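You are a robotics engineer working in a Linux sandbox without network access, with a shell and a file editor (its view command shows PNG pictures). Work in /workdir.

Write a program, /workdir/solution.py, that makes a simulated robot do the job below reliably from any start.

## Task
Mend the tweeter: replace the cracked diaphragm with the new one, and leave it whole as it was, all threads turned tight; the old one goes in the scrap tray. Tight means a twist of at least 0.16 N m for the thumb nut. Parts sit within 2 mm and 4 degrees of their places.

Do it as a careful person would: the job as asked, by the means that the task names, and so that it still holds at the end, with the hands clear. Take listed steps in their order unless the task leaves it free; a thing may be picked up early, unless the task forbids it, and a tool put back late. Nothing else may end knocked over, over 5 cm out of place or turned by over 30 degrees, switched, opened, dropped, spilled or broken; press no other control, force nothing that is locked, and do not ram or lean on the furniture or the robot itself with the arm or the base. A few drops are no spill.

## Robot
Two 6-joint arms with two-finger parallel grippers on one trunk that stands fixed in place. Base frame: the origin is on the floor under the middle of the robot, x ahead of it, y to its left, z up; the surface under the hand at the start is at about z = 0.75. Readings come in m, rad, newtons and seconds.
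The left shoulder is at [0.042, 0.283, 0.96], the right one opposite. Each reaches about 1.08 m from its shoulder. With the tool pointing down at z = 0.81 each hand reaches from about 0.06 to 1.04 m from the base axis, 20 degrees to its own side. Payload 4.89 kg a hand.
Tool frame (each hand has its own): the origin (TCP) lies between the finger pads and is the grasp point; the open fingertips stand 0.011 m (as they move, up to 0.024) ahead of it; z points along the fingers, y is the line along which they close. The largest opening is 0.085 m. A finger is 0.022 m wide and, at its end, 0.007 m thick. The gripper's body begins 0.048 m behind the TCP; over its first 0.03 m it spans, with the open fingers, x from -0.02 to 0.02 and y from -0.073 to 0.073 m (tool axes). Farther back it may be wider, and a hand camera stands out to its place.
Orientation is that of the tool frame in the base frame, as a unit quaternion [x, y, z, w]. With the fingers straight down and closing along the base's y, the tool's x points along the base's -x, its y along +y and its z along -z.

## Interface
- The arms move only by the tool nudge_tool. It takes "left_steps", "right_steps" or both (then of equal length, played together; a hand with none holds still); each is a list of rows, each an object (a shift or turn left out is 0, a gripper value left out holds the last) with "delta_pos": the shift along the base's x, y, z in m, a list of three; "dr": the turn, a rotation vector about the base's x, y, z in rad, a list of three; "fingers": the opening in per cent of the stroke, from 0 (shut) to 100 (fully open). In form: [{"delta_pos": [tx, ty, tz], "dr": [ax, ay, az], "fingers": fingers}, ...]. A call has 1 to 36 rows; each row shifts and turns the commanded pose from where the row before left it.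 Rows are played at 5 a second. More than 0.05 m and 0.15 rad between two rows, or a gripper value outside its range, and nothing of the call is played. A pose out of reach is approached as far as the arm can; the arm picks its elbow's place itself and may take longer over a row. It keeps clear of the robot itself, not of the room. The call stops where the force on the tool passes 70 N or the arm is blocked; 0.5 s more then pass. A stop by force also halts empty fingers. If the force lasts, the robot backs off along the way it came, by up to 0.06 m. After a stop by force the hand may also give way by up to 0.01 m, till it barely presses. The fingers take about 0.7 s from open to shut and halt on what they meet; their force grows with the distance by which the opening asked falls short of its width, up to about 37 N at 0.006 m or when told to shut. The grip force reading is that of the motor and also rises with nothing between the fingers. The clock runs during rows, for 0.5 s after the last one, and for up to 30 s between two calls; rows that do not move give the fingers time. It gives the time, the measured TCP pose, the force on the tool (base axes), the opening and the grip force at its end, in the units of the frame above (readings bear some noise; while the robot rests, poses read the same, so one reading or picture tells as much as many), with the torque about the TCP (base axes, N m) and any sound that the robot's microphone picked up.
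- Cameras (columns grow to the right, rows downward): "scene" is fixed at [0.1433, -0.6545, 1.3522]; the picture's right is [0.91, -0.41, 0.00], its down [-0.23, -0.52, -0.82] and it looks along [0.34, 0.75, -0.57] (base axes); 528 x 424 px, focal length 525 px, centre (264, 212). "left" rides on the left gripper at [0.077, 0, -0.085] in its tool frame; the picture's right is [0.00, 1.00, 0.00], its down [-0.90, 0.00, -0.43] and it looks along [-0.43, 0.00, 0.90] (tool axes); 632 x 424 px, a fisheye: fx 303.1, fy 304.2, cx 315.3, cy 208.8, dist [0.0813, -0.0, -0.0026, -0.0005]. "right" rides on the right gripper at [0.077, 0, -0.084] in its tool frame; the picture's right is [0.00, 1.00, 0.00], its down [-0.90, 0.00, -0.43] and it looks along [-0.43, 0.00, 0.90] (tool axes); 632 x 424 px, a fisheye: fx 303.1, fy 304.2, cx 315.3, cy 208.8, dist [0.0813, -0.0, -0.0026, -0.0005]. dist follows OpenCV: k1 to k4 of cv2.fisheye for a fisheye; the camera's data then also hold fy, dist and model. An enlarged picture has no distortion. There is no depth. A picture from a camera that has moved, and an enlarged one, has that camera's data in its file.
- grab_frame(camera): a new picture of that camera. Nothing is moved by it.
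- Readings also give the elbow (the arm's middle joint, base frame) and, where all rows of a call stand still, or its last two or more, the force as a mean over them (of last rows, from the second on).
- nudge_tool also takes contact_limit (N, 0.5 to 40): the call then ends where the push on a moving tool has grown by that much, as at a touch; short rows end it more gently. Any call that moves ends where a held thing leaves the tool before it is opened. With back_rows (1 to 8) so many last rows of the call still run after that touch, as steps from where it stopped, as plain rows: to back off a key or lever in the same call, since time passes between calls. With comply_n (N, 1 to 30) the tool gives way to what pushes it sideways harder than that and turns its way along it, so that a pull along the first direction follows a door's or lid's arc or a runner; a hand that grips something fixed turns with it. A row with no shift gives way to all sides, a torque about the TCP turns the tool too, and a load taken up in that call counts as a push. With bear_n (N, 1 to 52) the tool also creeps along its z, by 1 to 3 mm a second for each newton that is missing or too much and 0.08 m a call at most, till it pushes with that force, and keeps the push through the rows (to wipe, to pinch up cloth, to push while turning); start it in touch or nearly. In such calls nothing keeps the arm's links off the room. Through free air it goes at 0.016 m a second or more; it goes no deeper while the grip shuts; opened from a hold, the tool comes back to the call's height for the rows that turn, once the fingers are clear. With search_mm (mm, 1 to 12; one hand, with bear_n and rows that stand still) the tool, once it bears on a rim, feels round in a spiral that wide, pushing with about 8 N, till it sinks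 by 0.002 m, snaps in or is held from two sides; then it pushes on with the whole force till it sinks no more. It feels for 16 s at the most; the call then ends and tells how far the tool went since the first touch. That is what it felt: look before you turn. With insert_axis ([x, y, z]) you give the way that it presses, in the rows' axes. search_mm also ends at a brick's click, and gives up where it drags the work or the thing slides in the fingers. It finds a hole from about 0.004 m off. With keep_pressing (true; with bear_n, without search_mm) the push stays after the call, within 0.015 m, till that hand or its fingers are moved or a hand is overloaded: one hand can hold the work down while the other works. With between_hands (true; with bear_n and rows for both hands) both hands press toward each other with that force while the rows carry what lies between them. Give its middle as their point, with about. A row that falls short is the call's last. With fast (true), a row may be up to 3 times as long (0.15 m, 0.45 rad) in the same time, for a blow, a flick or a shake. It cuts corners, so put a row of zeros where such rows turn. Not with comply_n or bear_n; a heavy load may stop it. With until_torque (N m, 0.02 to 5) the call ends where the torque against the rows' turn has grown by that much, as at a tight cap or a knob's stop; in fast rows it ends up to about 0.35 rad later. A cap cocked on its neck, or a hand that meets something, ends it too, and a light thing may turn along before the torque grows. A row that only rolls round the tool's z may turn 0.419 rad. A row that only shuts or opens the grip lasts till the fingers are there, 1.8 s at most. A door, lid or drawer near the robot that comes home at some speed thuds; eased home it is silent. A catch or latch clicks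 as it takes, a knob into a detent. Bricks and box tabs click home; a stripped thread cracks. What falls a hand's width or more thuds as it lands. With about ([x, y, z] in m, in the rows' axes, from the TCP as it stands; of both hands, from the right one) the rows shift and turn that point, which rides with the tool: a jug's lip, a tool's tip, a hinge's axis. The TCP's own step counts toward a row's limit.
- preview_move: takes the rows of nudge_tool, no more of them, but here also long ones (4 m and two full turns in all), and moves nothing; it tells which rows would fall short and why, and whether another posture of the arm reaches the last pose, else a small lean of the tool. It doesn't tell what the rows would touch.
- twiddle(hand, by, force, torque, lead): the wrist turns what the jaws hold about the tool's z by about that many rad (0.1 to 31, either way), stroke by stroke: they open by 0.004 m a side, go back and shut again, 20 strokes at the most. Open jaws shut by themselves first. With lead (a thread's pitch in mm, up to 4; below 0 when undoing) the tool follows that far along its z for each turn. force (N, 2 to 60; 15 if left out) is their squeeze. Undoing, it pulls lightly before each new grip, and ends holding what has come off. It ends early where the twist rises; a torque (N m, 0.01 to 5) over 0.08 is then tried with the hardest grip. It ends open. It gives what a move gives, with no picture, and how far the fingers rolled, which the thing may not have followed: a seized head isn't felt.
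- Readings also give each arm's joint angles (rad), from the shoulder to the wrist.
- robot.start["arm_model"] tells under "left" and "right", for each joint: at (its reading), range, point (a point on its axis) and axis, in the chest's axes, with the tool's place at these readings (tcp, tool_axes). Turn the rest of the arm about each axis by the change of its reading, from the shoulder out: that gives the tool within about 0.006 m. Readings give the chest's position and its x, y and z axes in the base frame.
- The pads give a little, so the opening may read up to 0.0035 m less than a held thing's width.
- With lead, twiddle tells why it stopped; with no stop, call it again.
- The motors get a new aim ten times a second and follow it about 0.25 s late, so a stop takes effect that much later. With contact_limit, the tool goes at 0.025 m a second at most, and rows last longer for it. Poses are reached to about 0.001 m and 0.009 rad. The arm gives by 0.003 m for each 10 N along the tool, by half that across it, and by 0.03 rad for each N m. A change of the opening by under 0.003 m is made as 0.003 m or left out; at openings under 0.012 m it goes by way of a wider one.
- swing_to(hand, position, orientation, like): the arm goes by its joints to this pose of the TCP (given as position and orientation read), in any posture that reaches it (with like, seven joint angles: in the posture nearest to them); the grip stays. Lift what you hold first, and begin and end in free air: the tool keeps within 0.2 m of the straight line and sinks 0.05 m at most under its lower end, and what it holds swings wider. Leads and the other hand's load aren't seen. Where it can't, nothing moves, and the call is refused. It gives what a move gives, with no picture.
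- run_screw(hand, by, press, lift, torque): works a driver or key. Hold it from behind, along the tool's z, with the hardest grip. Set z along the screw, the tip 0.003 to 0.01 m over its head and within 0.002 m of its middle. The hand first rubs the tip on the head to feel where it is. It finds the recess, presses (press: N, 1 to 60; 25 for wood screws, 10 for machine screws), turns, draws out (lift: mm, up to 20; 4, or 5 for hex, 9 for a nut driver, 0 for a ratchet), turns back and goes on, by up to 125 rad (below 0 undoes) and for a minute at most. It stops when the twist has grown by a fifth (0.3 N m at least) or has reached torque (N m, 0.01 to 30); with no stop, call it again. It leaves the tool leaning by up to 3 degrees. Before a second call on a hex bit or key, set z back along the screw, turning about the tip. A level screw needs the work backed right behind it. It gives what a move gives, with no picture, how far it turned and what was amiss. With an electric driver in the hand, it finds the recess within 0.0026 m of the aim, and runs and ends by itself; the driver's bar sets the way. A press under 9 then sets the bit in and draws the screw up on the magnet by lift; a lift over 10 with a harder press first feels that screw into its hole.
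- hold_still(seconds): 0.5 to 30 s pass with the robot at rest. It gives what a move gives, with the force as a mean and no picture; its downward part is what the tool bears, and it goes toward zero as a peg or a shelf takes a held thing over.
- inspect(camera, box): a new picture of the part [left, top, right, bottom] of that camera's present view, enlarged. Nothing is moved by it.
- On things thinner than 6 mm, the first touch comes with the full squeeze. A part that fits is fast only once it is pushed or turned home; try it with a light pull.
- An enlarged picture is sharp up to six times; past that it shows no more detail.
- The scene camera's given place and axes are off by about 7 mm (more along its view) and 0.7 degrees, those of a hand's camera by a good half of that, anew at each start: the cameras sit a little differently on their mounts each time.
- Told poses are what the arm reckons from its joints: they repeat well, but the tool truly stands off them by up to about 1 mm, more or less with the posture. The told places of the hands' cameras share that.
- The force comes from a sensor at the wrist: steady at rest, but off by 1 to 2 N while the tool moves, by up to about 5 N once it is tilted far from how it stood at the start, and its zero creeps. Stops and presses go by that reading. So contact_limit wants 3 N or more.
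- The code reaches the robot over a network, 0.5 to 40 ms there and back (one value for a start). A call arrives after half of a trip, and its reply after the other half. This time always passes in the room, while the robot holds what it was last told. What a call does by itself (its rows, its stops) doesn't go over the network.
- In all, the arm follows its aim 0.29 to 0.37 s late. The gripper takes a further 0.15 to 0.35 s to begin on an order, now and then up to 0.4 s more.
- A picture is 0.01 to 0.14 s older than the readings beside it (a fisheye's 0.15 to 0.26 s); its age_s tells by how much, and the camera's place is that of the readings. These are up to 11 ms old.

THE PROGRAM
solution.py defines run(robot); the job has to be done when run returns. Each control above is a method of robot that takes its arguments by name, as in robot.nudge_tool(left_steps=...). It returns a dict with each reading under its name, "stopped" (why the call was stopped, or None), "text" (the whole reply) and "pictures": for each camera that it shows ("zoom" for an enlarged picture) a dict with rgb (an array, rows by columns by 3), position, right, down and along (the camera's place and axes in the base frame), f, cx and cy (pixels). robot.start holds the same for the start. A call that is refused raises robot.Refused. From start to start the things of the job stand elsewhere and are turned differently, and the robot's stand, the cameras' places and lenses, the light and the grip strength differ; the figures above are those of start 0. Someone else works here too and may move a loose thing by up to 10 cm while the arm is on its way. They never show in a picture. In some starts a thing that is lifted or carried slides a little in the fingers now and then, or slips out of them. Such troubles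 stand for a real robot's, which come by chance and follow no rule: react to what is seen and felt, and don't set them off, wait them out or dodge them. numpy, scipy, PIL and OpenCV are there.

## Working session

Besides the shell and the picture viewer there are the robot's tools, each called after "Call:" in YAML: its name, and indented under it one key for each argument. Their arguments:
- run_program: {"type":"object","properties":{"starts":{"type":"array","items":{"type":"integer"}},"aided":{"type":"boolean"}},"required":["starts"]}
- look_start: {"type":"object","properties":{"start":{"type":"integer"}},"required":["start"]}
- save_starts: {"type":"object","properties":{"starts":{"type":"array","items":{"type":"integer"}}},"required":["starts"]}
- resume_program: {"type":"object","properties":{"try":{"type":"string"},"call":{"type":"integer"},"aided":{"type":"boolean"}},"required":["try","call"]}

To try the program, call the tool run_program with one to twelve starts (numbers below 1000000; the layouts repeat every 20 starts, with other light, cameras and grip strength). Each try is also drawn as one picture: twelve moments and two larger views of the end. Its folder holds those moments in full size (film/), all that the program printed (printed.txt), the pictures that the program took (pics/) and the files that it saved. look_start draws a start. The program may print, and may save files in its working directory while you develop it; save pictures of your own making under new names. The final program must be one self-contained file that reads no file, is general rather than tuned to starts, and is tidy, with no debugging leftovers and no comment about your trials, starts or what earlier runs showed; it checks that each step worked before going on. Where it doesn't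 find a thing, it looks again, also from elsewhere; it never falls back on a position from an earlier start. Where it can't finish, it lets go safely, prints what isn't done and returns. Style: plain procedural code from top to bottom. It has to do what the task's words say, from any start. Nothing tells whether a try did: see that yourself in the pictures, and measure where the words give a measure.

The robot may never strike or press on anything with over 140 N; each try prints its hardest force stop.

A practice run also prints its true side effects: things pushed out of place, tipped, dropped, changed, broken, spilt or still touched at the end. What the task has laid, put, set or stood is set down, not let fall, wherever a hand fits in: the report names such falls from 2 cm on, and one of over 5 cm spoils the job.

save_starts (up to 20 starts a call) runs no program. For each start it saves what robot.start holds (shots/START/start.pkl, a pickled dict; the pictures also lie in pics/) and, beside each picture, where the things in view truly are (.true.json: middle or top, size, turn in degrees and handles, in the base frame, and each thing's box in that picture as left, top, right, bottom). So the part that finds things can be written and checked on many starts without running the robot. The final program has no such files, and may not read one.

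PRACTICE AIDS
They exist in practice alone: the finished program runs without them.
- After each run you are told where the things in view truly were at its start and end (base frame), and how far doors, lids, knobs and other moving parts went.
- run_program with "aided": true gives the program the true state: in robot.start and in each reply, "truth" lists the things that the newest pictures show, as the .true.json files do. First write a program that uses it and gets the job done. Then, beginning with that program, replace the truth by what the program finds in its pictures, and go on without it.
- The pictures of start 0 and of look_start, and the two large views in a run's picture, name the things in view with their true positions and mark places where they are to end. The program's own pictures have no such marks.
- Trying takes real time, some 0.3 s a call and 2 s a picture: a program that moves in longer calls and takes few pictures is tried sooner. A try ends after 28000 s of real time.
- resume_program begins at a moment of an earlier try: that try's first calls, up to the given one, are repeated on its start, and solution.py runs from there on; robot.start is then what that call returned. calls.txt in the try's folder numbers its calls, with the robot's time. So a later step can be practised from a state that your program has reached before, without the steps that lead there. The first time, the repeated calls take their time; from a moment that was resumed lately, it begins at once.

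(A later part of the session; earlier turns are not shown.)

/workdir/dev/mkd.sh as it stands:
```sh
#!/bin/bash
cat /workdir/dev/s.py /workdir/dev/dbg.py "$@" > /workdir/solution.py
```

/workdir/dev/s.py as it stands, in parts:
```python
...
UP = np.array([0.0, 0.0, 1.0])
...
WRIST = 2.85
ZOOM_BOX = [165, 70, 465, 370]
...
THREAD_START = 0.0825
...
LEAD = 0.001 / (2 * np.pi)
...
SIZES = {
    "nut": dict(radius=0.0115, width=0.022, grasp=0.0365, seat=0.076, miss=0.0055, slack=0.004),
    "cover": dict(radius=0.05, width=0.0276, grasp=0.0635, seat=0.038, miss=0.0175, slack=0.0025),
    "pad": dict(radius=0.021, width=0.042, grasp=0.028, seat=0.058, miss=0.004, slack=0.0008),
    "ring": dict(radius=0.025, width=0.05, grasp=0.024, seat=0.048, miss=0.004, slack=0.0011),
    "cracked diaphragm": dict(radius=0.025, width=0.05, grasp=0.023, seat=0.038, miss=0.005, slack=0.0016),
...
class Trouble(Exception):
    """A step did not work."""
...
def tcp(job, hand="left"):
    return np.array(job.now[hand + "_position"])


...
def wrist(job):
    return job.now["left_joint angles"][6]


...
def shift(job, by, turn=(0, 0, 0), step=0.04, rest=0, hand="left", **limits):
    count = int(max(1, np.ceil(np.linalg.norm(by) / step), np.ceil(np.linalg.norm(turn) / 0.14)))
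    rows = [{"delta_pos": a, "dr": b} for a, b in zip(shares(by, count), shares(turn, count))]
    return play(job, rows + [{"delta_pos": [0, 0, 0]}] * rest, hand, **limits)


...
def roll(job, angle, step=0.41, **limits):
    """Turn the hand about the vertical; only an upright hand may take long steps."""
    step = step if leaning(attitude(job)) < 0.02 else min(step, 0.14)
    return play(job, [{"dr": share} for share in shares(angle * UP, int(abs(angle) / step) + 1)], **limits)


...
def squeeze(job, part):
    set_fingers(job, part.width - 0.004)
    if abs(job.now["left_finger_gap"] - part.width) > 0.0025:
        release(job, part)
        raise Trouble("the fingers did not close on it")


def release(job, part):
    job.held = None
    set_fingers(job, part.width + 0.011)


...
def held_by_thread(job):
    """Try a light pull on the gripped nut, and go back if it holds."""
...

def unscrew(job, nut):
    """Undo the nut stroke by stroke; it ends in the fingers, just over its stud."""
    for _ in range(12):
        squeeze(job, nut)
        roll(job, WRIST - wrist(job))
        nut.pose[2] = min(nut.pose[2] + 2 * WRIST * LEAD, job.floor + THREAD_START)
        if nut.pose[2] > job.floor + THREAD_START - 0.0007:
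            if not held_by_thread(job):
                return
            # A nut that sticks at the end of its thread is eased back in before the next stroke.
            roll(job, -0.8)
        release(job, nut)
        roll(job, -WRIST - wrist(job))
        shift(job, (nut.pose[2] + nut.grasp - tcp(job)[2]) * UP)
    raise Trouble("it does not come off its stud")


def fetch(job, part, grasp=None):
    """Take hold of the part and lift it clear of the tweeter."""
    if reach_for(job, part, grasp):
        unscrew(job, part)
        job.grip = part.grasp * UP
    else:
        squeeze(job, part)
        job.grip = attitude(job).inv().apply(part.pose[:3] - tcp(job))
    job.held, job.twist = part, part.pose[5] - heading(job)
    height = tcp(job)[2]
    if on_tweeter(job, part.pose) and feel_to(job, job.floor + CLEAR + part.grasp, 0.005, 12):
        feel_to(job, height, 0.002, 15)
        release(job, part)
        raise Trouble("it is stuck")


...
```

```bash
cd /workdir; for s in 77 78 79 80; do echo "--- $s"; grep "TROUBLE\|^FORCED\|^SEARCH" runs/028_start$s/log.txt | cut -c1-220; done; grep -h "see nut" runs/028_start77/log.txt | cut -c1-150 | tail -22
```

```text
--- 77
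SEARCH new diaphragm [ 0.045 -0.128  0.     0.     0.     0.   ] [([0.045, -0.128, 0.009], 0)] pic 11
FORCED nut take_off/fetch row 0 of 4 tcp [ 0.0368 -0.0001  0.139 ]
TROUBLE in take_off/fetch it slipped out of the fingers
SEARCH nut [ 0.037 -0.     0.082  0.     0.     0.   ] [([0.037, -0.0, 0.093], 0), ([-0.018, 0.032, 0.087], 0), ([-0.018, -0.032, 0.087], 0)] pic 16
TROUBLE in take_off/fetch/unscrew it does not come off its stud
SEARCH nut [0.037 0.001 0.081 0.    0.    0.   ] [([0.037, -0.0, 0.093], 0), ([-0.019, 0.032, 0.087], 0), ([-0.018, -0.032, 0.087], 0)] pic 23
TROUBLE in take_off/fetch/unscrew it does not come off its stud
SEARCH nut [0.037 0.001 0.082 0.    0.    0.   ] [([0.037, 0.001, 0.093], 0), ([-0.019, 0.032, 0.087], 0), ([-0.018, -0.033, 0.087], 0)] pic 30
TROUBLE in take_off/fetch/unscrew it does not come off its stud
SEARCH nut [0.037 0.002 0.082 0.    0.    0.   ] [([0.038, 0.001, 0.093], 0), ([-0.019, 0.031, 0.087], 0), ([-0.017, -0.033, 0.087], 0)] pic 37
TROUBLE in take_off/fetch/unscrew it does not come off its stud
SEARCH nut [0.037 0.002 0.082 0.    0.    0.   ] [([0.037, 0.002, 0.093], 0), ([-0.02, 0.031, 0.087], 0), ([-0.016, -0.033, 0.087], 0)] pic 44
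TROUBLE in take_off/fetch/unscrew it does not come off its stud
--- 78
SEARCH new diaphragm [ 0.046 -0.129  0.     0.     0.     0.   ] [([0.045, -0.128, 0.008], 0)] pic 11
FORCED nut take_off/fetch row 0 of 4 tcp [0.0369 0.0004 0.1399]
TROUBLE in take_off/fetch it slipped out of the fingers
SEARCH nut [0.037 0.    0.082 0.    0.    0.   ] [([0.037, 0.0, 0.092], 0), ([-0.018, 0.032, 0.086], 0), ([-0.018, -0.032, 0.086], 0)] pic 16
FORCED nut take_off/fetch row 0 of 4 tcp [ 0.0372 -0.0002  0.1398]
TROUBLE in take_off/fetch it slipped out of the fingers
SEARCH nut [ 0.037 -0.     0.082  0.     0.     0.   ] [([0.037, 0.0, 0.092], 0), ([-0.018, 0.032, 0.086], 0), ([-0.018, -0.032, 0.086], 0)] pic 21
TROUBLE in take_off/fetch/unscrew it does not come off its stud
SEARCH nut [0.037 0.    0.082 0.    0.    0.   ] [([0.038, 0.0, 0.092], 0), ([-0.018, 0.031, 0.086], 0), ([-0.018, -0.033, 0.086], 0)] pic 28
TROUBLE in take_off/fetch/unscrew it does not come off its stud
SEARCH nut [0.038 0.001 0.082 0.    0.    0.   ] [([0.038, 0.001, 0.092], 0), ([-0.019, 0.031, 0.086], 0), ([-0.017, -0.033, 0.086], 0)] pic 35
FORCED nut take_off/fetch row 0 of 4 tcp [-0.0194  0.0313  0.1394]
TROUBLE in take_off/fetch it slipped out of the fingers
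SEARCH nut [-0.019  0.031  0.082  0.     0.     0.   ] [([-0.02, -0.118, 0.01], 0), ([-0.019, 0.031, 0.092], 0), ([-0.017, -0.033, 0.086], 0)] pic 43
TROUBLE in take_off/fetch/unscrew it does not come off its stud
SEARCH nut [-0.019  0.031  0.082  0.     0.     0.002] [([-0.02, -0.118, 0.01], 0), ([-0.019, 0.031, 0.092], 0), ([-0.016, -0.033, 0.086], 0)] pic 48
FORCED nut take_off/fetch row 0 of 4 tcp [-0.0183  0.0307  0.1397]
TROUBLE in take_off/fetch it slipped out of the fingers
SEARCH nut [-0.019  0.031  0.082  0.     0.     0.   ] [([-0.02, -0.118, 0.01], 0), ([-0.019, 0.031, 0.092], 0), ([-0.016, -0.033, 0.086], 0)] pic 53
FORCED nut take_off/fetch row 0 of 4 tcp [-0.016  -0.0333  0.1396]
TROUBLE in take_off/fetch it slipped out of the fingers
SEARCH nut [-0.016 -0.033  0.081  0.     0.     0.   ] [([-0.02, -0.118, 0.01], 0), ([-0.063, -0.148, 0.01], 0), ([-0.016, -0.034, 0.092], 0)] pic 61
--- 79
SEARCH new diaphragm [ 0.046 -0.128  0.     0.     0.     0.   ] [([0.045, -0.128, 0.008], 0)] pic 11
FORCED nut take_off/fetch row 0 of 4 tcp [ 0.0369 -0.0004  0.1399]
TROUBLE in take_off/fetch it slipped out of the fingers
SEARCH nut [ 0.037 -0.     0.082  0.     0.     0.   ] [([0.037, -0.0, 0.092], 0), ([-0.018, 0.032, 0.086], 0), ([-0.018, -0.032, 0.086], 0)] pic 16
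FORCED nut take_off/fetch row 1 of 4 tcp [ 0.0369 -0.0002  0.1444]
TROUBLE in take_off/fetch it slipped out of the fingers
SEARCH nut [ 0.037 -0.     0.082  0.     0.     0.   ] [([0.037, -0.0, 0.092], 0), ([-0.018, 0.032, 0.086], 0), ([-0.018, -0.032, 0.086], 0)] pic 21
FORCED nut take_off/fetch row 1 of 4 tcp [-0.0184  0.032   0.1444]
TROUBLE in take_off/fetch it slipped out of the fingers
SEARCH nut [-0.018  0.032  0.082  0.     0.     0.   ] [([-0.019, -0.117, 0.01], 0), ([-0.018, 0.032, 0.092], 0), ([-0.018, -0.032, 0.086], 0)] pic 29
FORCED nut take_off/fetch row 2 of 4 tcp [-0.0188 -0.032   0.1447]
TROUBLE in take_off/fetch it slipped out of the fingers
SEARCH nut [-0.018 -0.032  0.082  0.     0.     0.   ] [([-0.019, -0.117, 0.01], 0), ([-0.064, -0.148, 0.01], 0), ([-0.018, -0.032, 0.092], 0)] pic 37
--- 80
SEARCH new diaphragm [ 0.046 -0.128  0.     0.     0.     0.   ] [([0.045, -0.127, 0.008], 0)] pic 11
FORCED nut take_off/fetch row 2 of 4 tcp [ 0.0365 -0.0003  0.1442]
TROUBLE in take_off/fetch it slipped out of the fingers
SEARCH nut [ 0.037 -0.     0.081  0.     0.     0.   ] [([0.037, 0.001, 0.092], 0), ([-0.019, 0.033, 0.086], 0), ([-0.019, -0.031, 0.086], 0)] pic 16
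FORCED nut take_off/fetch row 0 of 4 tcp [-0.0197  0.0317  0.1398]
TROUBLE in take_off/fetch it slipped out of the fingers
SEARCH nut [-0.019  0.031  0.082  0.     0.     0.   ] [([-0.02, -0.115, 0.01], 0), ([-0.019, 0.032, 0.092], 0), ([-0.018, -0.032, 0.086], 0)] pic 24
FORCED nut take_off/fetch row 2 of 4 tcp [-0.0192  0.0308  0.145 ]
TROUBLE in take_off/fetch it slipped out of the fingers
SEARCH nut [-0.02   0.031  0.082  0.     0.     0.   ] [([-0.02, -0.115, 0.01], 0), ([-0.02, 0.032, 0.092], 0), ([-0.018, -0.032, 0.086], 0)] pic 29
FORCED nut take_off/fetch row 2 of 4 tcp [-0.0177 -0.033   0.1445]
TROUBLE in take_off/fetch it slipped out of the fingers
SEARCH nut [-0.018 -0.033  0.081  0.     0.     0.   ] [([-0.02, -0.115, 0.01], 0), ([-0.063, -0.145, 0.01], 0), ([-0.018, -0.032, 0.092], 0)] pic 37
TROUBLE in take_off/fetch/unscrew it does not come off its stud
SEARCH nut [-0.018 -0.033  0.081  0.     0.    -0.014] [([-0.02, -0.115, 0.01], 0), ([-0.063, -0.145, 0.01], 0), ([-0.018, -0.033, 0.092], 0)] pic 42
TROUBLE in take_off/fetch/unscrew it does not come off its stud
SEARCH nut [-0.017 -0.034  0.08   0.     0.    -0.014] [([-0.02, -0.115, 0.01], 0), ([-0.063, -0.145, 0.01], 0), ([-0.017, -0.033, 0.092], 0)] pic 47
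TROUBLE in take_off/fetch/unscrew it does not come off its stud
SEARCH nut [-0.017 -0.034  0.081  0.     0.    -0.014] [([-0.02, -0.115, 0.01], 0), ([-0.063, -0.145, 0.01], 0), ([-0.016, -0.033, 0.092], 0)] pic 52
TROUBLE in take_off/fetch/unscrew it does not come off its stud
SEARCH nut [-0.016 -0.034  0.081  0.     0.    -0.014] [([-0.02, -0.115, 0.01], 0), ([-0.063, -0.145, 0.01], 0), ([-0.016, -0.034, 0.092], 0)] pic 57
TROUBLE in take_off/fetch/unscrew it does not come off its stud
   see nut pic 15 0.11s  | q=0.83 [0.479  0.0803 0.8414] [0. 0. 0.] col=[36.51  0.87] err=[-0.   0.3 -0.6] yaw=72.0 tilt=0
   see nut pic 18 0.04s  | q=0.90 [0.4791 0.0806 0.8414] [0. 0. 0.] col=[36.6   0.86] err=[ 0.1  0.6 -0.6] yaw=72.0 tilt=0
   see nut pic 19 0.35s  | q=0.51 [ 0.656  -0.0923  0.7594] [0. 0. 0.] col=[38.76  0.59] err=[ 177.  -172.3  -82.6] yaw=238.0 tilt=0 | q=0.44 [0.4353 
   see nut pic 20 0.09s  | q=0.89 [0.4243 0.0483 0.8345] [ 0.   0.  -0.2] col=[37.47  0.84] err=[ 0.3  0.3 -1.5] yaw=1.0 tilt=0 | q=0.78 [0.4237 0.112
   see nut pic 20 0.13s  | q=0.90 [0.4243 0.0483 0.8347] [ 0.   0.  -0.2] col=[37.49  0.84] err=[ 0.3  0.3 -1.3] yaw=1.0 tilt=0 | q=0.48 [0.4221 0.11 
   see nut pic 22 0.11s  | q=0.93 [0.4791 0.081  0.8406] [0. 0. 0.] col=[36.26  0.86] err=[ 0.1  1.  -1.4] yaw=238.0 tilt=0
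   see nut pic 25 0.04s  | q=0.94 [0.4793 0.081  0.8406] [0. 0. 0.] col=[36.52  0.87] err=[ 0.3  1.  -1.4] yaw=238.0 tilt=0
   see nut pic 26 0.36s  | q=0.52 [ 0.6761 -0.1953  0.7594] [0. 0. 0.] col=[39.57  0.56] err=[ 197.1 -276.3  -82.6] yaw=69.0 tilt=0 | q=0.48 [0.3099 0
   see nut pic 27 0.09s  | q=0.83 [0.4244 0.0485 0.8355] [ 0.   0.  -0.2] col=[36.91  0.84] err=[ 0.4  1.5 -0.5] yaw=2.0 tilt=0 | q=0.81 [0.4227 0.112
   see nut pic 27 0.08s  | q=0.83 [0.424  0.0484 0.8368] [ 0.   0.  -0.2] col=[36.97  0.84] err=[0.  1.4 0.8] yaw=2.0 tilt=0 | q=0.43 [0.4212 0.11   0
   see nut pic 29 0.12s  | q=0.80 [0.4789 0.0815 0.841 ] [0. 0. 0.] col=[36.72  0.87] err=[-0.1  0.5 -1. ] yaw=69.0 tilt=0
   see nut pic 32 0.04s  | q=0.90 [0.4794 0.0814 0.841 ] [0. 0. 0.] col=[36.19  0.86] err=[ 0.4  0.4 -1. ] yaw=69.0 tilt=0
   see nut pic 33 0.38s  | q=0.47 [ 0.6555 -0.0923  0.7594] [0. 0. 0.] col=[38.21  0.59] err=[ 175.5 -173.3  -82.6] yaw=240.0 tilt=0 | q=0.46 [ 0.6655
   see nut pic 34 0.09s  | q=0.83 [0.4255 0.0477 0.8343] [ 0.   0.  -0.2] col=[37.41  0.84] err=[ 0.5  0.7 -1.7] yaw=2.0 tilt=0 | q=0.74 [0.4231 0.112
   see nut pic 34 0.13s  | q=0.48 [0.4236 0.0473 0.84  ] [ 0.   0.  -0.2] col=[37.29  0.84] err=[-1.4  0.3  4. ] yaw=2.0 tilt=0 | q=0.45 [0.4207 0.108
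   see nut pic 36 0.09s  | q=0.87 [0.4795 0.082  0.8415] [0. 0. 0.] col=[36.74  0.86] err=[-0.5  1.  -0.5] yaw=240.0 tilt=0
   see nut pic 39 0.04s  | q=0.89 [0.4793 0.0818 0.8415] [0. 0. 0.] col=[36.12  0.85] err=[-0.7  0.8 -0.5] yaw=240.0 tilt=0
   see nut pic 40 0.29s  | q=0.53 [ 0.6559 -0.0925  0.7594] [0. 0. 0.] col=[38.88  0.59] err=[ 176.9 -174.5  -82.6] yaw=60.0 tilt=0 | q=0.51 [0.4464 0
   see nut pic 41 0.06s  | q=0.93 [0.4257 0.0475 0.835 ] [ 0.   0.  -0.2] col=[37.25  0.85] err=[-0.3  0.5 -1. ] yaw=3.0 tilt=0 | q=0.85 [0.4225 0.111
   see nut pic 41 0.11s  | q=0.74 [0.425  0.0473 0.8372] [ 0.   0.  -0.2] col=[36.71  0.85] err=[-1.   0.3  1.2] yaw=3.0 tilt=0
   see nut pic 43 0.07s  | q=0.85 [0.4793 0.0826 0.841 ] [0. 0. 0.] col=[36.47  0.86] err=[ 0.3  0.6 -1. ] yaw=60.0 tilt=0
   see nut pic 46 0.04s  | q=0.95 [0.4793 0.0823 0.841 ] [0. 0. 0.] col=[36.38  0.86] err=[ 0.3  0.3 -1. ] yaw=60.0 tilt=0
```

```bash
cd /workdir; head -3 runs/028_start77/calls.txt | cut -c1-200; grep -n "16[0-9]\.[0-9]\|17[0-2]\.[0-9]" runs/028_start77/calls.txt | cut -c1-160 | head -20; n=$(grep -n "^FORCED" runs/028_start79/log.txt | head -1 | cut -d: -f1); sed -n "$((n+24)),$((n+42))p" runs/028_start79/log.txt | cut -c1-215; n=$(grep -n "^FORCED" runs/028_start77/log.txt | head -1 | cut -d: -f1); sed -n "$((n+25)),$((n+125))p" runs/028_start77/log.txt | grep "w=\[0.    0.    5" | cut -c1-200
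```

```text
1 1.6 s nudge_tool
2 2.6 s nudge_tool
3 4.9 s nudge_tool
112:112 161.7 s nudge_tool
113:113 162.6 s nudge_tool
114:114 164.1 s nudge_tool
115:115 167.6 s nudge_tool
116:116 168.9 s nudge_tool
117:117 169.8 s nudge_tool
118:118 170.9 s nudge_tool
119:119 172.2 s nudge_tool
   pic 18 inspect
   see nut pic 18 0.03s  | q=0.86 [0.3792 0.08   0.8418] [0. 0. 0.] col=[35.23  0.86] err=[ 0.2  0.  -0.2] yaw=67.0 tilt=0
   preview [0.3762 0.08  ] every row is in reach
  reach_for/release      t=160.3 d=[0. 0. 0.] w=[0 0 0] [33.0]  -> p=[0.3792 0.0794 0.92  ] q6=0.527 F=[0.1, -0.6, 0.2] Tz=-0.01 gap=0.0327 g=0.1  
  fetch/reach_for        t=161.2 d=[ 0.   0.6 -0.3] w=[0.002 0.004 0.01 ]   -> p=[0.3797 0.0803 0.9202] q6=0.534 F=[-0.1, -0.5, 0.1] Tz=0.01 gap=0.0327 g=0.0  
  fetch/reach_for        t=163.8 d=[0. 0. 0.] w=[ 0.     0.    -3.384]   -> p=[0.3793 0.0805 0.9203] q6=-2.841 F=[0.2, -0.3, 0.1] Tz=-0.01 gap=0.0327 g=0.1  
  fetch/reach_for        t=166.3 d=[  0.   0. -42.] w=[0. 0. 0.]  [5] -> p=[0.3795 0.0804 0.8779] q6=-2.84 F=[0.1, -0.3, 0.4] Tz=0.01 gap=0.0327 g=0.0  
  reach_for/align        t=167.2 d=[-0.2 -0.2  0. ] w=[0. 0. 0.]   -> p=[0.3795 0.0804 0.8779] q6=-2.84 F=[-0.1, -0.4, 0.2] Tz=0.0 gap=0.0327 g=0.0  
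  reach_for/align        t=168.1 d=[-0.2 -0.2  0. ] w=[0. 0. 0.]   -> p=[0.3788 0.0797 0.8776] q6=-2.838 F=[-0.4, -0.2, -0.3] Tz=0.0 gap=0.0327 g=0.0  
  unscrew/squeeze        t=169.5 d=[0. 0. 0.] w=[0 0 0] [18.0]  -> p=[0.3789 0.0799 0.8776] q6=-2.845 F=[-0.1, -0.4, 0.2] Tz=0.01 gap=0.0227 g=20.8  
  fetch/unscrew          t=173.0 d=[0. 0. 0.] w=[0.    0.    5.695]   -> p=[0.379  0.08   0.8777] q6=2.847 F=[0.1, 0.3, 0.2] Tz=-0.02 gap=0.0213 g=16.2  
  unscrew/held_by_thread t=174.3 d=[0. 0. 8.] w=[0. 0. 0.]  [5] -> p=[0.379  0.08   0.8777] q6=2.847 F=[0.3, 0.1, 0.2] Tz=-0.01 gap=0.0213 g=20.5 STOP stopped in row 4 (left hand): the force on the tool changed by a
  unscrew/held_by_thread t=175.3 d=[0. 0. 0.] w=[0. 0. 0.]   -> p=[0.379  0.08   0.8777] q6=2.847 F=[-0.1, -0.2, 0.3] Tz=-0.02 gap=0.0213 g=21.0  
  fetch/unscrew          t=176.4 d=[0. 0. 0.] w=[ 0.   0.  -0.8]   -> p=[0.379  0.08   0.8776] q6=2.053 F=[0.0, -0.4, -0.5] Tz=0.03 gap=0.0213 g=20.8  
  unscrew/release        t=177.9 d=[0. 0. 0.] w=[0 0 0] [33.0]  -> p=[0.379  0.08   0.8776] q6=2.051 F=[-0.2, -0.6, -0.2] Tz=0.0 gap=0.0327 g=0.0  
  fetch/unscrew          t=181.1 d=[0. 0. 0.] w=[ 0.     0.    -4.901]   -> p=[0.3789 0.0799 0.8776] q6=-2.852 F=[0.0, -0.7, -0.3] Tz=0.0 gap=0.0327 g=0.0  
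  fetch/unscrew          t=182.0 d=[0.  0.  1.1] w=[0. 0. 0.]   -> p=[0.379  0.0799 0.8787] q6=-2.852 F=[-0.2, -0.9, -0.2] Tz=-0.01 gap=0.0327 g=0.2  
  unscrew/squeeze        t=183.5 d=[0. 0. 0.] w=[0 0 0] [18.0]  -> p=[0.379  0.0799 0.8788] q6=-2.85 F=[0.1, -0.7, -0.2] Tz=0.01 gap=0.0224 g=20.7  
  fetch/unscrew          t=187.0 d=[0. 0. 0.] w=[0.  0.  5.7]   -> p=[0.3791 0.0799 0.8789] q6=2.85 F=[-0.1, -0.5, -0.1] Tz=0.01 gap=0.0213 g=16.9  
  fetch/unscrew          t=167.6 d=[0. 0. 0.] w=[0.    0.    5.697]   -> p=[0.479  0.0801 0.8781] q6=2.854 F=[-0.3, -0.4, 0.3] Tz=-0.01 gap=0.0212 g=17.8  
  fetch/unscrew          t=181.5 d=[0. 0. 0.] w=[0.    0.    5.698]   -> p=[0.4788 0.0803 0.8781] q6=2.852 F=[-1.1, 0.9, 0.3] Tz=0.04 gap=0.0212 g=19.4  
  fetch/unscrew          t=194.7 d=[0. 0. 0.] w=[0.    0.    5.697]   -> p=[0.4789 0.0801 0.8787] q6=2.852 F=[-0.6, 0.1, 0.2] Tz=-0.03 gap=0.0212 g=18.1  
  fetch/unscrew          t=222.3 d=[0. 0. 0.] w=[0.    0.    5.705]   -> p=[0.4789 0.08   0.8789] q6=2.85 F=[-0.4, 0.1, 0.3] Tz=-0.22 gap=0.0216 g=18.5  
  fetch/unscrew          t=262.9 d=[0. 0. 0.] w=[0.    0.    5.697]   -> p=[0.479  0.0805 0.8785] q6=2.845 F=[-0.4, 0.0, 0.2] Tz=-0.14 gap=0.0212 g=17.9  
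  fetch/unscrew          t=276.2 d=[0. 0. 0.] w=[0.    0.    5.698]   -> p=[0.4791 0.0805 0.8784] q6=2.845 F=[-0.7, -0.2, 0.5] Tz=-0.15 gap=0.0212 g=19.5  
  fetch/unscrew          t=289.5 d=[0. 0. 0.] w=[0.    0.    5.691]   -> p=[0.479  0.0805 0.8784] q6=2.838 F=[-0.4, -0.2, 0.0] Tz=-0.21 gap=0.0216 g=16.8  
  fetch/unscrew          t=302.8 d=[0. 0. 0.] w=[0.    0.    5.698]   -> p=[0.4789 0.0805 0.8783] q6=2.838 F=[-0.5, -0.4, 0.0] Tz=-0.23 gap=0.0216 g=18.1  
  fetch/unscrew          t=316.0 d=[0. 0. 0.] w=[0.    0.    5.695]   -> p=[0.4788 0.0806 0.8783] q6=2.841 F=[-0.2, 0.0, 0.1] Tz=-0.15 gap=0.0224 g=21.9  
```

```bash
cd /workdir; cat > dev/x8.py <<'E'

# ---- practice only: ways to free a nut that sticks at the end of its thread
def run(robot):
    nut = SimpleNamespace(kind="nut", pose=np.r_[0.479, 0.0803, 0.8414, 0, 0, 0], **SIZES["nut"])
    job = SimpleNamespace(robot=robot, now=robot.start, floor=0.7594, held=None)
    def show(w):
        n = job.now
        print(w, 'z', n['left_position'][2], 'q6', n['left_joint angles'][6], 'F', n['left_contact_force'], 'Tz', n['left_wrist_torque'][2], 'gap', n['left_finger_gap'], (n.get('stopped') or '')[:60], n.get('sound') or '')
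    def truth():
        r = robot.inspect(camera='left', box=ZOOM_BOX)
        print([(t['centre'], t['yaw']) for t in r['truth'] if t['name'] == 'thumb nut' and t['centre'][0] > 0.46])
    show('start'); truth()
    MODE = '@MODE@'
    if MODE == 'A':
        for k in range(6):
            roll(job, 0.95); show('out')
        truth(); print('held', held_by_thread(job))
        roll(job, -WRIST - wrist(job)); show('in'); truth()
        for k in range(6):
            roll(job, 0.95); show('out')
        truth(); print('held', held_by_thread(job)); show('end')
    if MODE == 'B':
        shift(job, 0.002 * UP); show('pull')
        for k in range(6):
            roll(job, 0.95); show('out')
        truth(); print('held', held_by_thread(job)); show('end')
E
sed 's/@MODE@/A/' dev/x8.py | cat dev/s.py - > solution.py
```

```text
(no output)
```

Call:
resume_program:
  try: "028_start77"
  call: 114
  aided: true

```text
start 77: the program ran to its end; ended at 190 s after 20 calls; force stops 0; side effects: hd nut1 is still touched; picture: runs/029_start77/film.png
truly, at the start (base frame, m): new diaphragm middle [0.487, -0.048, 0.768], turned -90.0 degrees; tweeter cover middle [0.442, 0.08, 0.822], turned -90.0 degrees; thumb nut middle [0.479, 0.08, 0.846], turned -90.0 degrees; thumb nut middle [0.424, 0.112, 0.846], turned -90.0 degrees; thumb nut middle [0.424, 0.048, 0.846], turned -90.0 degrees; scrap tray top [0.427, -0.165, 0.764], turned -90.0 degrees; scrap tray middle [0.427, -0.165, 0.772], turned -90.0 degrees; tweeter leaflet middle [0.661, -0.002, 0.881], turned -91.0 degrees; paper roll middle [0.625, 0.255, 0.778], turned 180.0 degrees; staple strip middle [0.63, 0.34, 0.755], turned -90.0 degrees; heavy stapler lever middle [0.887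, 0.285, 0.954], turned to -0.0 degrees (shut 0.0, open 32.0); adding machine plus key middle [0.806, -0.207, 0.787], slid to -0.0 (shut 0.0, open 0.003); letter middle [0.668, -0.4, 0.752], turned -178.0 degrees; pencil middle [0.69, 0.425, 0.753], turned -90.0 degrees; letter middle [0.668, -0.4, 0.751], turned 180.0 degrees; tweeter magnet middle [0.442, 0.08, 0.804], turned -90.0 degrees
truly, at the end (base frame, m): new diaphragm middle [0.487, -0.048, 0.768], turned -90.0 degrees; tweeter cover middle [0.442, 0.08, 0.822], turned -90.0 degrees; thumb nut middle [0.479, 0.08, 0.86], turned -19.0 degrees; thumb nut middle [0.423, 0.112, 0.846], turned -90.0 degrees; thumb nut middle [0.424, 0.048, 0.846], turned -90.0 degrees; scrap tray top [0.427, -0.165, 0.764], turned -90.0 degrees; tweeter magnet middle [0.442, 0.08, 0.804], turned -90.0 degrees; repair work board middle [0.442, 0.08, 0.758], turned -90.0 degrees; tweeter leaflet middle [0.661, -0.002, 0.881], turned -91.0 degrees; paper roll middle [0.625, 0.255, 0.778], turned 180.0 degrees; scrap tray middle [0.427, -0.165, 0.772], turned -90.0 degrees; staple strip middle [0.63, 0.34, 0.755], turned -90.0 degrees; pencil middle [0.69, 0.425, 0.753], turned -90.0 degrees; wad of receipts middle [0.48, -0.72, 0.754], turned -76.0 degrees; letter middle [0.668, -0.4, 0.752], turned -178.0 degrees; letter middle [0.668, -0.4, 0.751], turned 180.0 degrees
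truly, parts that move: heavy stapler lever turns from 0 (shut) to 32 (open) degrees: -0 at the start, -0 to -0 on the way, -0 at the end; adding machine plus key slides from 0 (shut) to 3 (open) mm: -0 at the start, -0 to -0 on the way, -0 at the end; adding machine minus key slides from 0 (shut) to 3 (open) mm: -0 at the start, -0 to -0 on the way, -0 at the end; adding machine clear key slides from 0 (shut) to 3 (open) mm: -0 at the start, -0 to -0 on the way, -0 at the end; hole punch lever turns from 0 (shut) to 34 (open) degrees: -0 at the start, -0 to -0 on the way, -0 at the end
start z 0.8779 q6 -2.847 F [-0.6, 0.1, 0.1] Tz 0.03 gap 0.0224  
[([0.479, 0.08, 0.852], -19.0)]
out z 0.8778 q6 -1.894 F [-0.2, 0.0, -0.1] Tz -0.01 gap 0.0212  
out z 0.8778 q6 -0.949 F [-0.5, 0.4, -0.3] Tz -0.15 gap 0.022  
out z 0.8777 q6 0.002 F [-0.6, 0.0, 0.7] Tz -0.15 gap 0.0228  
out z 0.8776 q6 0.953 F [-0.3, 0.5, 0.3] Tz -0.11 gap 0.0228  
out z 0.8775 q6 1.902 F [-0.7, 0.2, 0.1] Tz -0.01 gap 0.0224  
out z 0.8774 q6 2.854 F [-0.4, 0.4, 0.2] Tz -0.01 gap 0.0212  
[([0.479, 0.08, 0.852], -19.0)]
held stopped in row 4 (left hand): the force on the tool changed by as much as was asked; the commanded pose now lies on the row's line, as far along as the tool got
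in z 0.8768 q6 -2.848 F [-0.2, -0.2, 0.3] Tz 0.01 gap 0.0212  
[([0.479, 0.08, 0.852], 15.0)]
out z 0.877 q6 -1.902 F [-1.0, -0.3, -0.1] Tz 0.01 gap 0.0212  
out z 0.8771 q6 -0.946 F [-0.6, 0.2, -0.2] Tz 0.0 gap 0.0212  
out z 0.8773 q6 0.002 F [-0.6, 0.3, 0.0] Tz -0.02 gap 0.0212  
out z 0.8777 q6 0.955 F [-0.8, 0.2, -0.1] Tz 0.0 gap 0.0212  
out z 0.8778 q6 1.902 F [-0.4, 0.5, -0.1] Tz 0.02 gap 0.0212  
out z 0.8778 q6 2.855 F [-0.3, -0.2, -0.1] Tz 0.01 gap 0.0212  
[([0.479, 0.08, 0.852], -19.0)]
held None
end z 0.8856 q6 2.855 F [-0.8, 0.3, -0.8] Tz 0.01 gap 0.0212
```

```bash
cd /workdir; python - <<'E'
s=open('dev/s.py').read()
old=s[s.index('def unscrew(job, nut):'):s.index('def fetch(')]
new='''def comes_off(job):
    """Whether the gripped nut lifts off. If it sticks at the end of its thread, run it in and out once."""
    if not held_by_thread(job):
        return True
    roll(job, -WRIST - wrist(job), until_torque=0.1)
    roll(job, WRIST - wrist(job))
    return not held_by_thread(job)


def unscrew(job, nut):
    """Undo the nut stroke by stroke; it ends in the fingers, just over its stud."""
    for _ in range(10):
        squeeze(job, nut)
        roll(job, WRIST - wrist(job))
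        nut.pose[2] = min(nut.pose[2] + 2 * WRIST * LEAD, job.floor + THREAD_START)
        if nut.pose[2] > job.floor + THREAD_START - 0.0007 and comes_off(job):
            return
        release(job, nut)
        roll(job, -WRIST - wrist(job))
        shift(job, (nut.pose[2] + nut.grasp - tcp(job)[2]) * UP)
    raise Trouble("it does not come off its stud")


'''
open('dev/s.py','w').write(s.replace(old,new))
E
bash dev/mkd.sh dev/x7.py; python -c "import ast;ast.parse(open('/workdir/solution.py').read())"
```

```text
(no output)
```

Call:
run_program:
  starts: [77,78,80,81]
  aided: true

```text
start 77: the program ran to its end; ended at 542 s after 354 calls; force stops 0; side effects: none; picture: runs/030_start77/film.png
truly, at the start (base frame, m): new diaphragm middle [0.487, -0.048, 0.768], turned -90.0 degrees; tweeter cover middle [0.442, 0.08, 0.822], turned -90.0 degrees; thumb nut middle [0.479, 0.08, 0.846], turned -90.0 degrees; thumb nut middle [0.424, 0.112, 0.846], turned -90.0 degrees; thumb nut middle [0.424, 0.048, 0.846], turned -90.0 degrees; scrap tray top [0.427, -0.165, 0.764], turned -90.0 degrees; scrap tray middle [0.427, -0.165, 0.772], turned -90.0 degrees; tweeter leaflet middle [0.661, -0.002, 0.881], turned -91.0 degrees; paper roll middle [0.625, 0.255, 0.778], turned 180.0 degrees; staple strip middle [0.63, 0.34, 0.755], turned -90.0 degrees; heavy stapler lever middle [0.887, 0.285, 0.954], turned to -0.0 degrees (shut 0.0, open 32.0); adding machine plus key middle [0.806, -0.207, 0.787], slid to -0.0 (shut 0.0, open 0.003); letter middle [0.668, -0.4, 0.752], turned -178.0 degrees; pencil middle [0.69, 0.425, 0.753], turned -90.0 degrees; letter middle [0.668, -0.4, 0.751], turned 180.0 degrees; tweeter magnet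 middle [0.442, 0.08, 0.804], turned -90.0 degrees
truly, at the end (base frame, m): new diaphragm middle [0.487, -0.048, 0.768], turned -90.0 degrees; tweeter cover middle [0.443, 0.08, 0.822], turned -90.0 degrees; thumb nut middle [0.422, -0.036, 0.77], turned 157.0 degrees; thumb nut middle [0.378, -0.066, 0.77], turned -157.0 degrees; thumb nut middle [0.374, -0.012, 0.77], turned -158.0 degrees; scrap tray top [0.427, -0.165, 0.764], turned -90.0 degrees; tweeter magnet middle [0.443, 0.08, 0.804], turned -90.0 degrees; repair work board middle [0.442, 0.08, 0.758], turned -90.0 degrees; scrap tray middle [0.427, -0.165, 0.772], turned -90.0 degrees; tweeter leaflet middle [0.661, -0.002, 0.881], turned -91.0 degrees; paper roll middle [0.625, 0.255, 0.778], turned 180.0 degrees; wad of receipts middle [0.48, -0.72, 0.754], turned -76.0 degrees; letter middle [0.668, -0.4, 0.752], turned -178.0 degrees; letter middle [0.668, -0.4, 0.751], turned 180.0 degrees
truly, parts that move: heavy stapler lever turns from 0 (shut) to 32 (open) degrees: -0 at the start, -0 to -0 on the way, -0 at the end; adding machine plus key slides from 0 (shut) to 3 (open) mm: -0 at the start, -0 to -0 on the way, -0 at the end; adding machine minus key slides from 0 (shut) to 3 (open) mm: -0 at the start, -0 to -0 on the way, -0 at the end; adding machine clear key slides from 0 (shut) to 3 (open) mm: -0 at the start, -0 to -0 on the way, -0 at the end; hole punch lever turns from 0 (shut) to 34 (open) degrees: -0 at the start, -0 to -0 on the way, -0 at the end
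FORCED fetch
undo nut 1: it slipped out of the fingers
FORCED fetch
undo nut 1: it slipped out of the fingers
FORCED fetch
undo nut 2: it slipped out of the fingers
FORCED fetch
undo nut 3: it slipped out of the fingers
nuts off 541.5

start 78: the program ran to its end; ended at 673 s after 438 calls; force stops 0; side effects: none; picture: runs/030_start78/film.png
truly, at the start (base frame, m): new diaphragm middle [0.487, 0.102, 0.768], turned -90.0 degrees; tweeter cover middle [0.442, 0.23, 0.822], turned -90.0 degrees; thumb nut middle [0.479, 0.23, 0.846], turned -90.0 degrees; thumb nut middle [0.424, 0.262, 0.846], turned -90.0 degrees; thumb nut middle [0.424, 0.198, 0.846], turned -90.0 degrees; scrap tray top [0.427, -0.015, 0.764], turned -90.0 degrees; tweeter leaflet middle [0.658, 0.133, 0.881], turned -92.0 degrees; scrap tray middle [0.427, -0.015, 0.772], turned -90.0 degrees; adding machine plus key middle [0.806, -0.057, 0.787], slid to -0.0 (shut 0.0, open 0.003); paper roll middle [0.625, 0.405, 0.778], turned 180.0 degrees; adding machine minus key middle [0.833, -0.057, 0.793], slid to -0.0 (shut 0.0, open 0.003); letter middle [0.668, -0.25, 0.752], turned -178.0 degrees; letter middle [0.668, -0.25, 0.751], turned 180.0 degrees; adding machine clear key middle [0.861, -0.057, 0.799], slid to -0.0 (shut 0.0, open 0.003); staple strip middle [0.63, 0.49, 0.755], turned -90.0 degrees; adding machine power key middle [0.896, -0.083, 0.806], slid to -0.0 (shut 0.0, open 0.003)
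truly, at the end (base frame, m): new diaphragm middle [0.487, 0.102, 0.768], turned -90.0 degrees; tweeter cover middle [0.442, 0.23, 0.822], turned -90.0 degrees; thumb nut middle [0.422, 0.114, 0.77], turned 112.0 degrees; thumb nut middle [0.379, 0.084, 0.77], turned 112.0 degrees; thumb nut middle [0.374, 0.137, 0.77], turned -158.0 degrees; scrap tray top [0.427, -0.015, 0.764], turned -90.0 degrees; tweeter magnet middle [0.442, 0.23, 0.804], turned -90.0 degrees; repair work board middle [0.442, 0.23, 0.758], turned -90.0 degrees; scrap tray middle [0.427, -0.015, 0.772], turned -90.0 degrees; tweeter leaflet middle [0.658, 0.133, 0.881], turned -92.0 degrees; wad of receipts middle [0.48, -0.57, 0.754], turned -76.0 degrees; tax form middle [0.385, -0.62, 0.756], its own corners [[0.221, -0.56, 0.735], [0.286, -0.766, 0.751], [0.551, -0.68, 0.758], [0.484, -0.474, 0.758]], 100% lying open; paper roll middle [0.625, 0.405, 0.778], turned 180.0 degrees
truly, parts that move: adding machine plus key slides from 0 (shut) to 3 (open) mm: -0 at the start, -0 to -0 on the way, -0 at the end; adding machine minus key slides from 0 (shut) to 3 (open) mm: -0 at the start, -0 to -0 on the way, -0 at the end; adding machine clear key slides from 0 (shut) to 3 (open) mm: -0 at the start, -0 to -0 on the way, -0 at the end; adding machine power key slides from 0 (shut) to 3 (open) mm: -0 at the start, -0 to -0 on the way, -0 at the end; heavy stapler lever turns from 0 (shut) to 32 (open) degrees: -0 at the start, -0 to -0 on the way, -0 at the end; hole punch chad tray slides from 0 (shut) to 120 (open) mm: 0 at the start, 0 to 0 on the way, 0 at the end; hole punch lever turns from 0 (shut) to 34 (open) degrees: -0 at the start, -0 to -0 on the way, -0 at the end
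FORCED fetch
undo nut 1: it slipped out of the fingers
FORCED fetch
undo nut 1: it slipped out of the fingers
FORCED fetch
undo nut 2: it slipped out of the fingers
FORCED fetch
undo nut 2: it slipped out of the fingers
FORCED fetch
undo nut 3: it slipped out of the fingers
FORCED fetch
undo nut 3: it slipped out of the fingers
nuts off 673.1

start 80: the program ran to its end; ended at 604 s after 401 calls; force stops 0; side effects: none; picture: runs/030_start80/film.png
truly, at the start (base frame, m): new diaphragm middle [0.487, -0.098, 0.768], turned -90.0 degrees; tweeter cover middle [0.442, 0.03, 0.822], turned -90.0 degrees; thumb nut middle [0.479, 0.03, 0.846], turned -90.0 degrees; thumb nut middle [0.424, 0.062, 0.846], turned -90.0 degrees; thumb nut middle [0.423, -0.002, 0.846], turned -90.0 degrees; scrap tray top [0.427, -0.215, 0.764], turned -90.0 degrees; heavy stapler lever middle [0.887, 0.235, 0.954], turned to -0.0 degrees (shut 0.0, open 32.0); paper roll middle [0.625, 0.205, 0.778], turned 180.0 degrees; staple strip middle [0.63, 0.29, 0.755], turned -90.0 degrees; letter middle [0.668, -0.45, 0.752], turned -178.0 degrees; adding machine total key middle [0.779, -0.229, 0.781], slid to -0.0 (shut 0.0, open 0.003); letter middle [0.668, -0.45, 0.751], turned 180.0 degrees; adding machine plus key middle [0.806, -0.257, 0.787], slid to -0.0 (shut 0.0, open 0.003); adding machine three key middle [0.806, -0.229, 0.787], slid to -0.0 (shut 0.0, open 0.003); adding machine zero key middle [0.779, -0.201, 0.781], slid to -0.0 (shut 0.0, open 0.003); adding machine minus key middle [0.833, -0.257, 0.793], slid to -0.0 (shut 0.0, open 0.003)
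truly, at the end (base frame, m): new diaphragm middle [0.487, -0.098, 0.768], turned -90.0 degrees; tweeter cover middle [0.442, 0.029, 0.822], turned -89.0 degrees; thumb nut middle [0.422, -0.091, 0.77], turned -159.0 degrees; thumb nut middle [0.376, -0.062, 0.77], turned -111.0 degrees; thumb nut middle [0.365, -0.122, 0.77], turned -114.0 degrees; scrap tray top [0.427, -0.215, 0.764], turned -90.0 degrees; scrap tray middle [0.427, -0.215, 0.772], turned -90.0 degrees; tweeter magnet middle [0.442, 0.029, 0.804], turned -89.0 degrees; repair work board middle [0.442, 0.03, 0.758], turned -90.0 degrees; tweeter leaflet middle [0.65, -0.06, 0.881], turned -90.0 degrees; letter middle [0.668, -0.45, 0.752], turned -178.0 degrees; letter middle [0.668, -0.45, 0.751], turned 180.0 degrees; paper roll middle [0.625, 0.205, 0.778], turned 180.0 degrees
truly, parts that move: heavy stapler lever turns from 0 (shut) to 32 (open) degrees: -0 at the start, -0 to -0 on the way, -0 at the end; adding machine total key slides from 0 (shut) to 3 (open) mm: -0 at the start, -0 to -0 on the way, -0 at the end; adding machine plus key slides from 0 (shut) to 3 (open) mm: -0 at the start, -0 to -0 on the way, -0 at the end; adding machine three key slides from 0 (shut) to 3 (open) mm: -0 at the start, -0 to -0 on the way, -0 at the end; adding machine zero key slides from 0 (shut) to 3 (open) mm: -0 at the start, -0 to -0 on the way, -0 at the end; adding machine minus key slides from 0 (shut) to 3 (open) mm: -0 at the start, -0 to -0 on the way, -0 at the end; adding machine two key slides from 0 (shut) to 3 (open) mm: -0 at the start, -0 to -0 on the way, -0 at the end; hole punch lever turns from 0 (shut) to 34 (open) degrees: -0 at the start, -0 to -0 on the way, -0 at the end
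FORCED fetch
undo nut 1: it slipped out of the fingers
FORCED fetch
undo nut 2: it slipped out of the fingers
FORCED fetch
undo nut 2: it slipped out of the fingers
FORCED fetch
undo nut 3: it slipped out of the fingers
FORCED fetch
undo nut 3: it slipped out of the fingers
nuts off 604.4

start 81: the program ran to its end; ended at 599 s after 389 calls; force stops 0; side effects: none; picture: runs/030_start81/film.png
truly, at the start (base frame, m): new diaphragm middle [0.387, -0.048, 0.768], turned -90.0 degrees; tweeter cover middle [0.342, 0.08, 0.822], turned -90.0 degrees; thumb nut middle [0.379, 0.08, 0.846], turned -90.0 degrees; thumb nut middle [0.324, 0.112, 0.846], turned -90.0 degrees; thumb nut middle [0.324, 0.048, 0.846], turned -90.0 degrees; scrap tray top [0.327, -0.165, 0.764], turned -90.0 degrees; heavy stapler lever middle [0.787, 0.285, 0.954], turned to -0.0 degrees (shut 0.0, open 32.0); tweeter leaflet middle [0.553, -0.001, 0.881], turned -88.0 degrees; adding machine total key middle [0.679, -0.179, 0.781], slid to -0.0 (shut 0.0, open 0.003); adding machine zero key middle [0.679, -0.151, 0.781], slid to -0.0 (shut 0.0, open 0.003); adding machine three key middle [0.706, -0.179, 0.787], slid to -0.0 (shut 0.0, open 0.003); adding machine plus key middle [0.706, -0.207, 0.787], slid to -0.0 (shut 0.0, open 0.003); adding machine two key middle [0.706, -0.151, 0.787], slid to -0.0 (shut 0.0, open 0.003); adding machine six key middle [0.733, -0.179, 0.793], slid to -0.0 (shut 0.0, open 0.003); adding machine one key middle [0.706, -0.123, 0.787], slid to -0.0 (shut 0.0, open 0.003); adding machine minus key middle [0.733, -0.207, 0.793], slid to -0.0 (shut 0.0, open 0.003)
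truly, at the end (base frame, m): new diaphragm middle [0.387, -0.048, 0.768], turned -90.0 degrees; tweeter cover middle [0.343, 0.08, 0.822], turned -89.0 degrees; thumb nut middle [0.322, -0.036, 0.77], turned -112.0 degrees; thumb nut middle [0.278, -0.066, 0.77], turned -112.0 degrees; thumb nut middle [0.275, -0.012, 0.77], turned -125.0 degrees; scrap tray top [0.327, -0.165, 0.764], turned -90.0 degrees; tweeter magnet middle [0.343, 0.08, 0.804], turned -89.0 degrees; repair work board middle [0.342, 0.08, 0.758], turned -90.0 degrees; scrap tray middle [0.327, -0.165, 0.772], turned -90.0 degrees; tweeter leaflet middle [0.553, -0.001, 0.881], turned -88.0 degrees; paper roll middle [0.525, 0.255, 0.778], turned 180.0 degrees; letter middle [0.568, -0.4, 0.752], turned -178.0 degrees; letter middle [0.568, -0.4, 0.751], turned 180.0 degrees; wad of receipts middle [0.38, -0.72, 0.754], turned -76.0 degrees; adding machine zero key middle [0.679, -0.151, 0.781], slid to -0.0 (shut 0.0, open 0.003)
truly, parts that move: heavy stapler lever turns from 0 (shut) to 32 (open) degrees: -0 at the start, -0 to -0 on the way, -0 at the end; adding machine total key slides from 0 (shut) to 3 (open) mm: -0 at the start, -0 to -0 on the way, -0 at the end; adding machine zero key slides from 0 (shut) to 3 (open) mm: -0 at the start, -0 to -0 on the way, -0 at the end; adding machine three key slides from 0 (shut) to 3 (open) mm: -0 at the start, -0 to -0 on the way, -0 at the end; adding machine plus key slides from 0 (shut) to 3 (open) mm: -0 at the start, -0 to -0 on the way, -0 at the end; adding machine two key slides from 0 (shut) to 3 (open) mm: -0 at the start, -0 to -0 on the way, -0 at the end; adding machine six key slides from 0 (shut) to 3 (open) mm: -0 at the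 start, -0 to -0 on the way, -0 at the end; adding machine one key slides from 0 (shut) to 3 (open) mm: -0 at the start, -0 to -0 on the way, -0 at the end
FORCED fetch
undo nut 1: it slipped out of the fingers
FORCED fetch
undo nut 1: it slipped out of the fingers
FORCED fetch
undo nut 2: it slipped out of the fingers
FORCED fetch
undo nut 3: it slipped out of the fingers
FORCED fetch
undo nut 3: it slipped out of the fingers
nuts off 599.1
```

```bash
cd /workdir; cp dev/s.py dev/s_v5.py; cp dev/s.py solution.py; python -m pyflakes solution.py 2>/dev/null; grep -n "open(\|truth\|pickle\|_log" solution.py; awk '{ if (length($0) > 125) print FILENAME": "FNR": "length($0) }' solution.py
```

```text
solution.py: 331: 126
```

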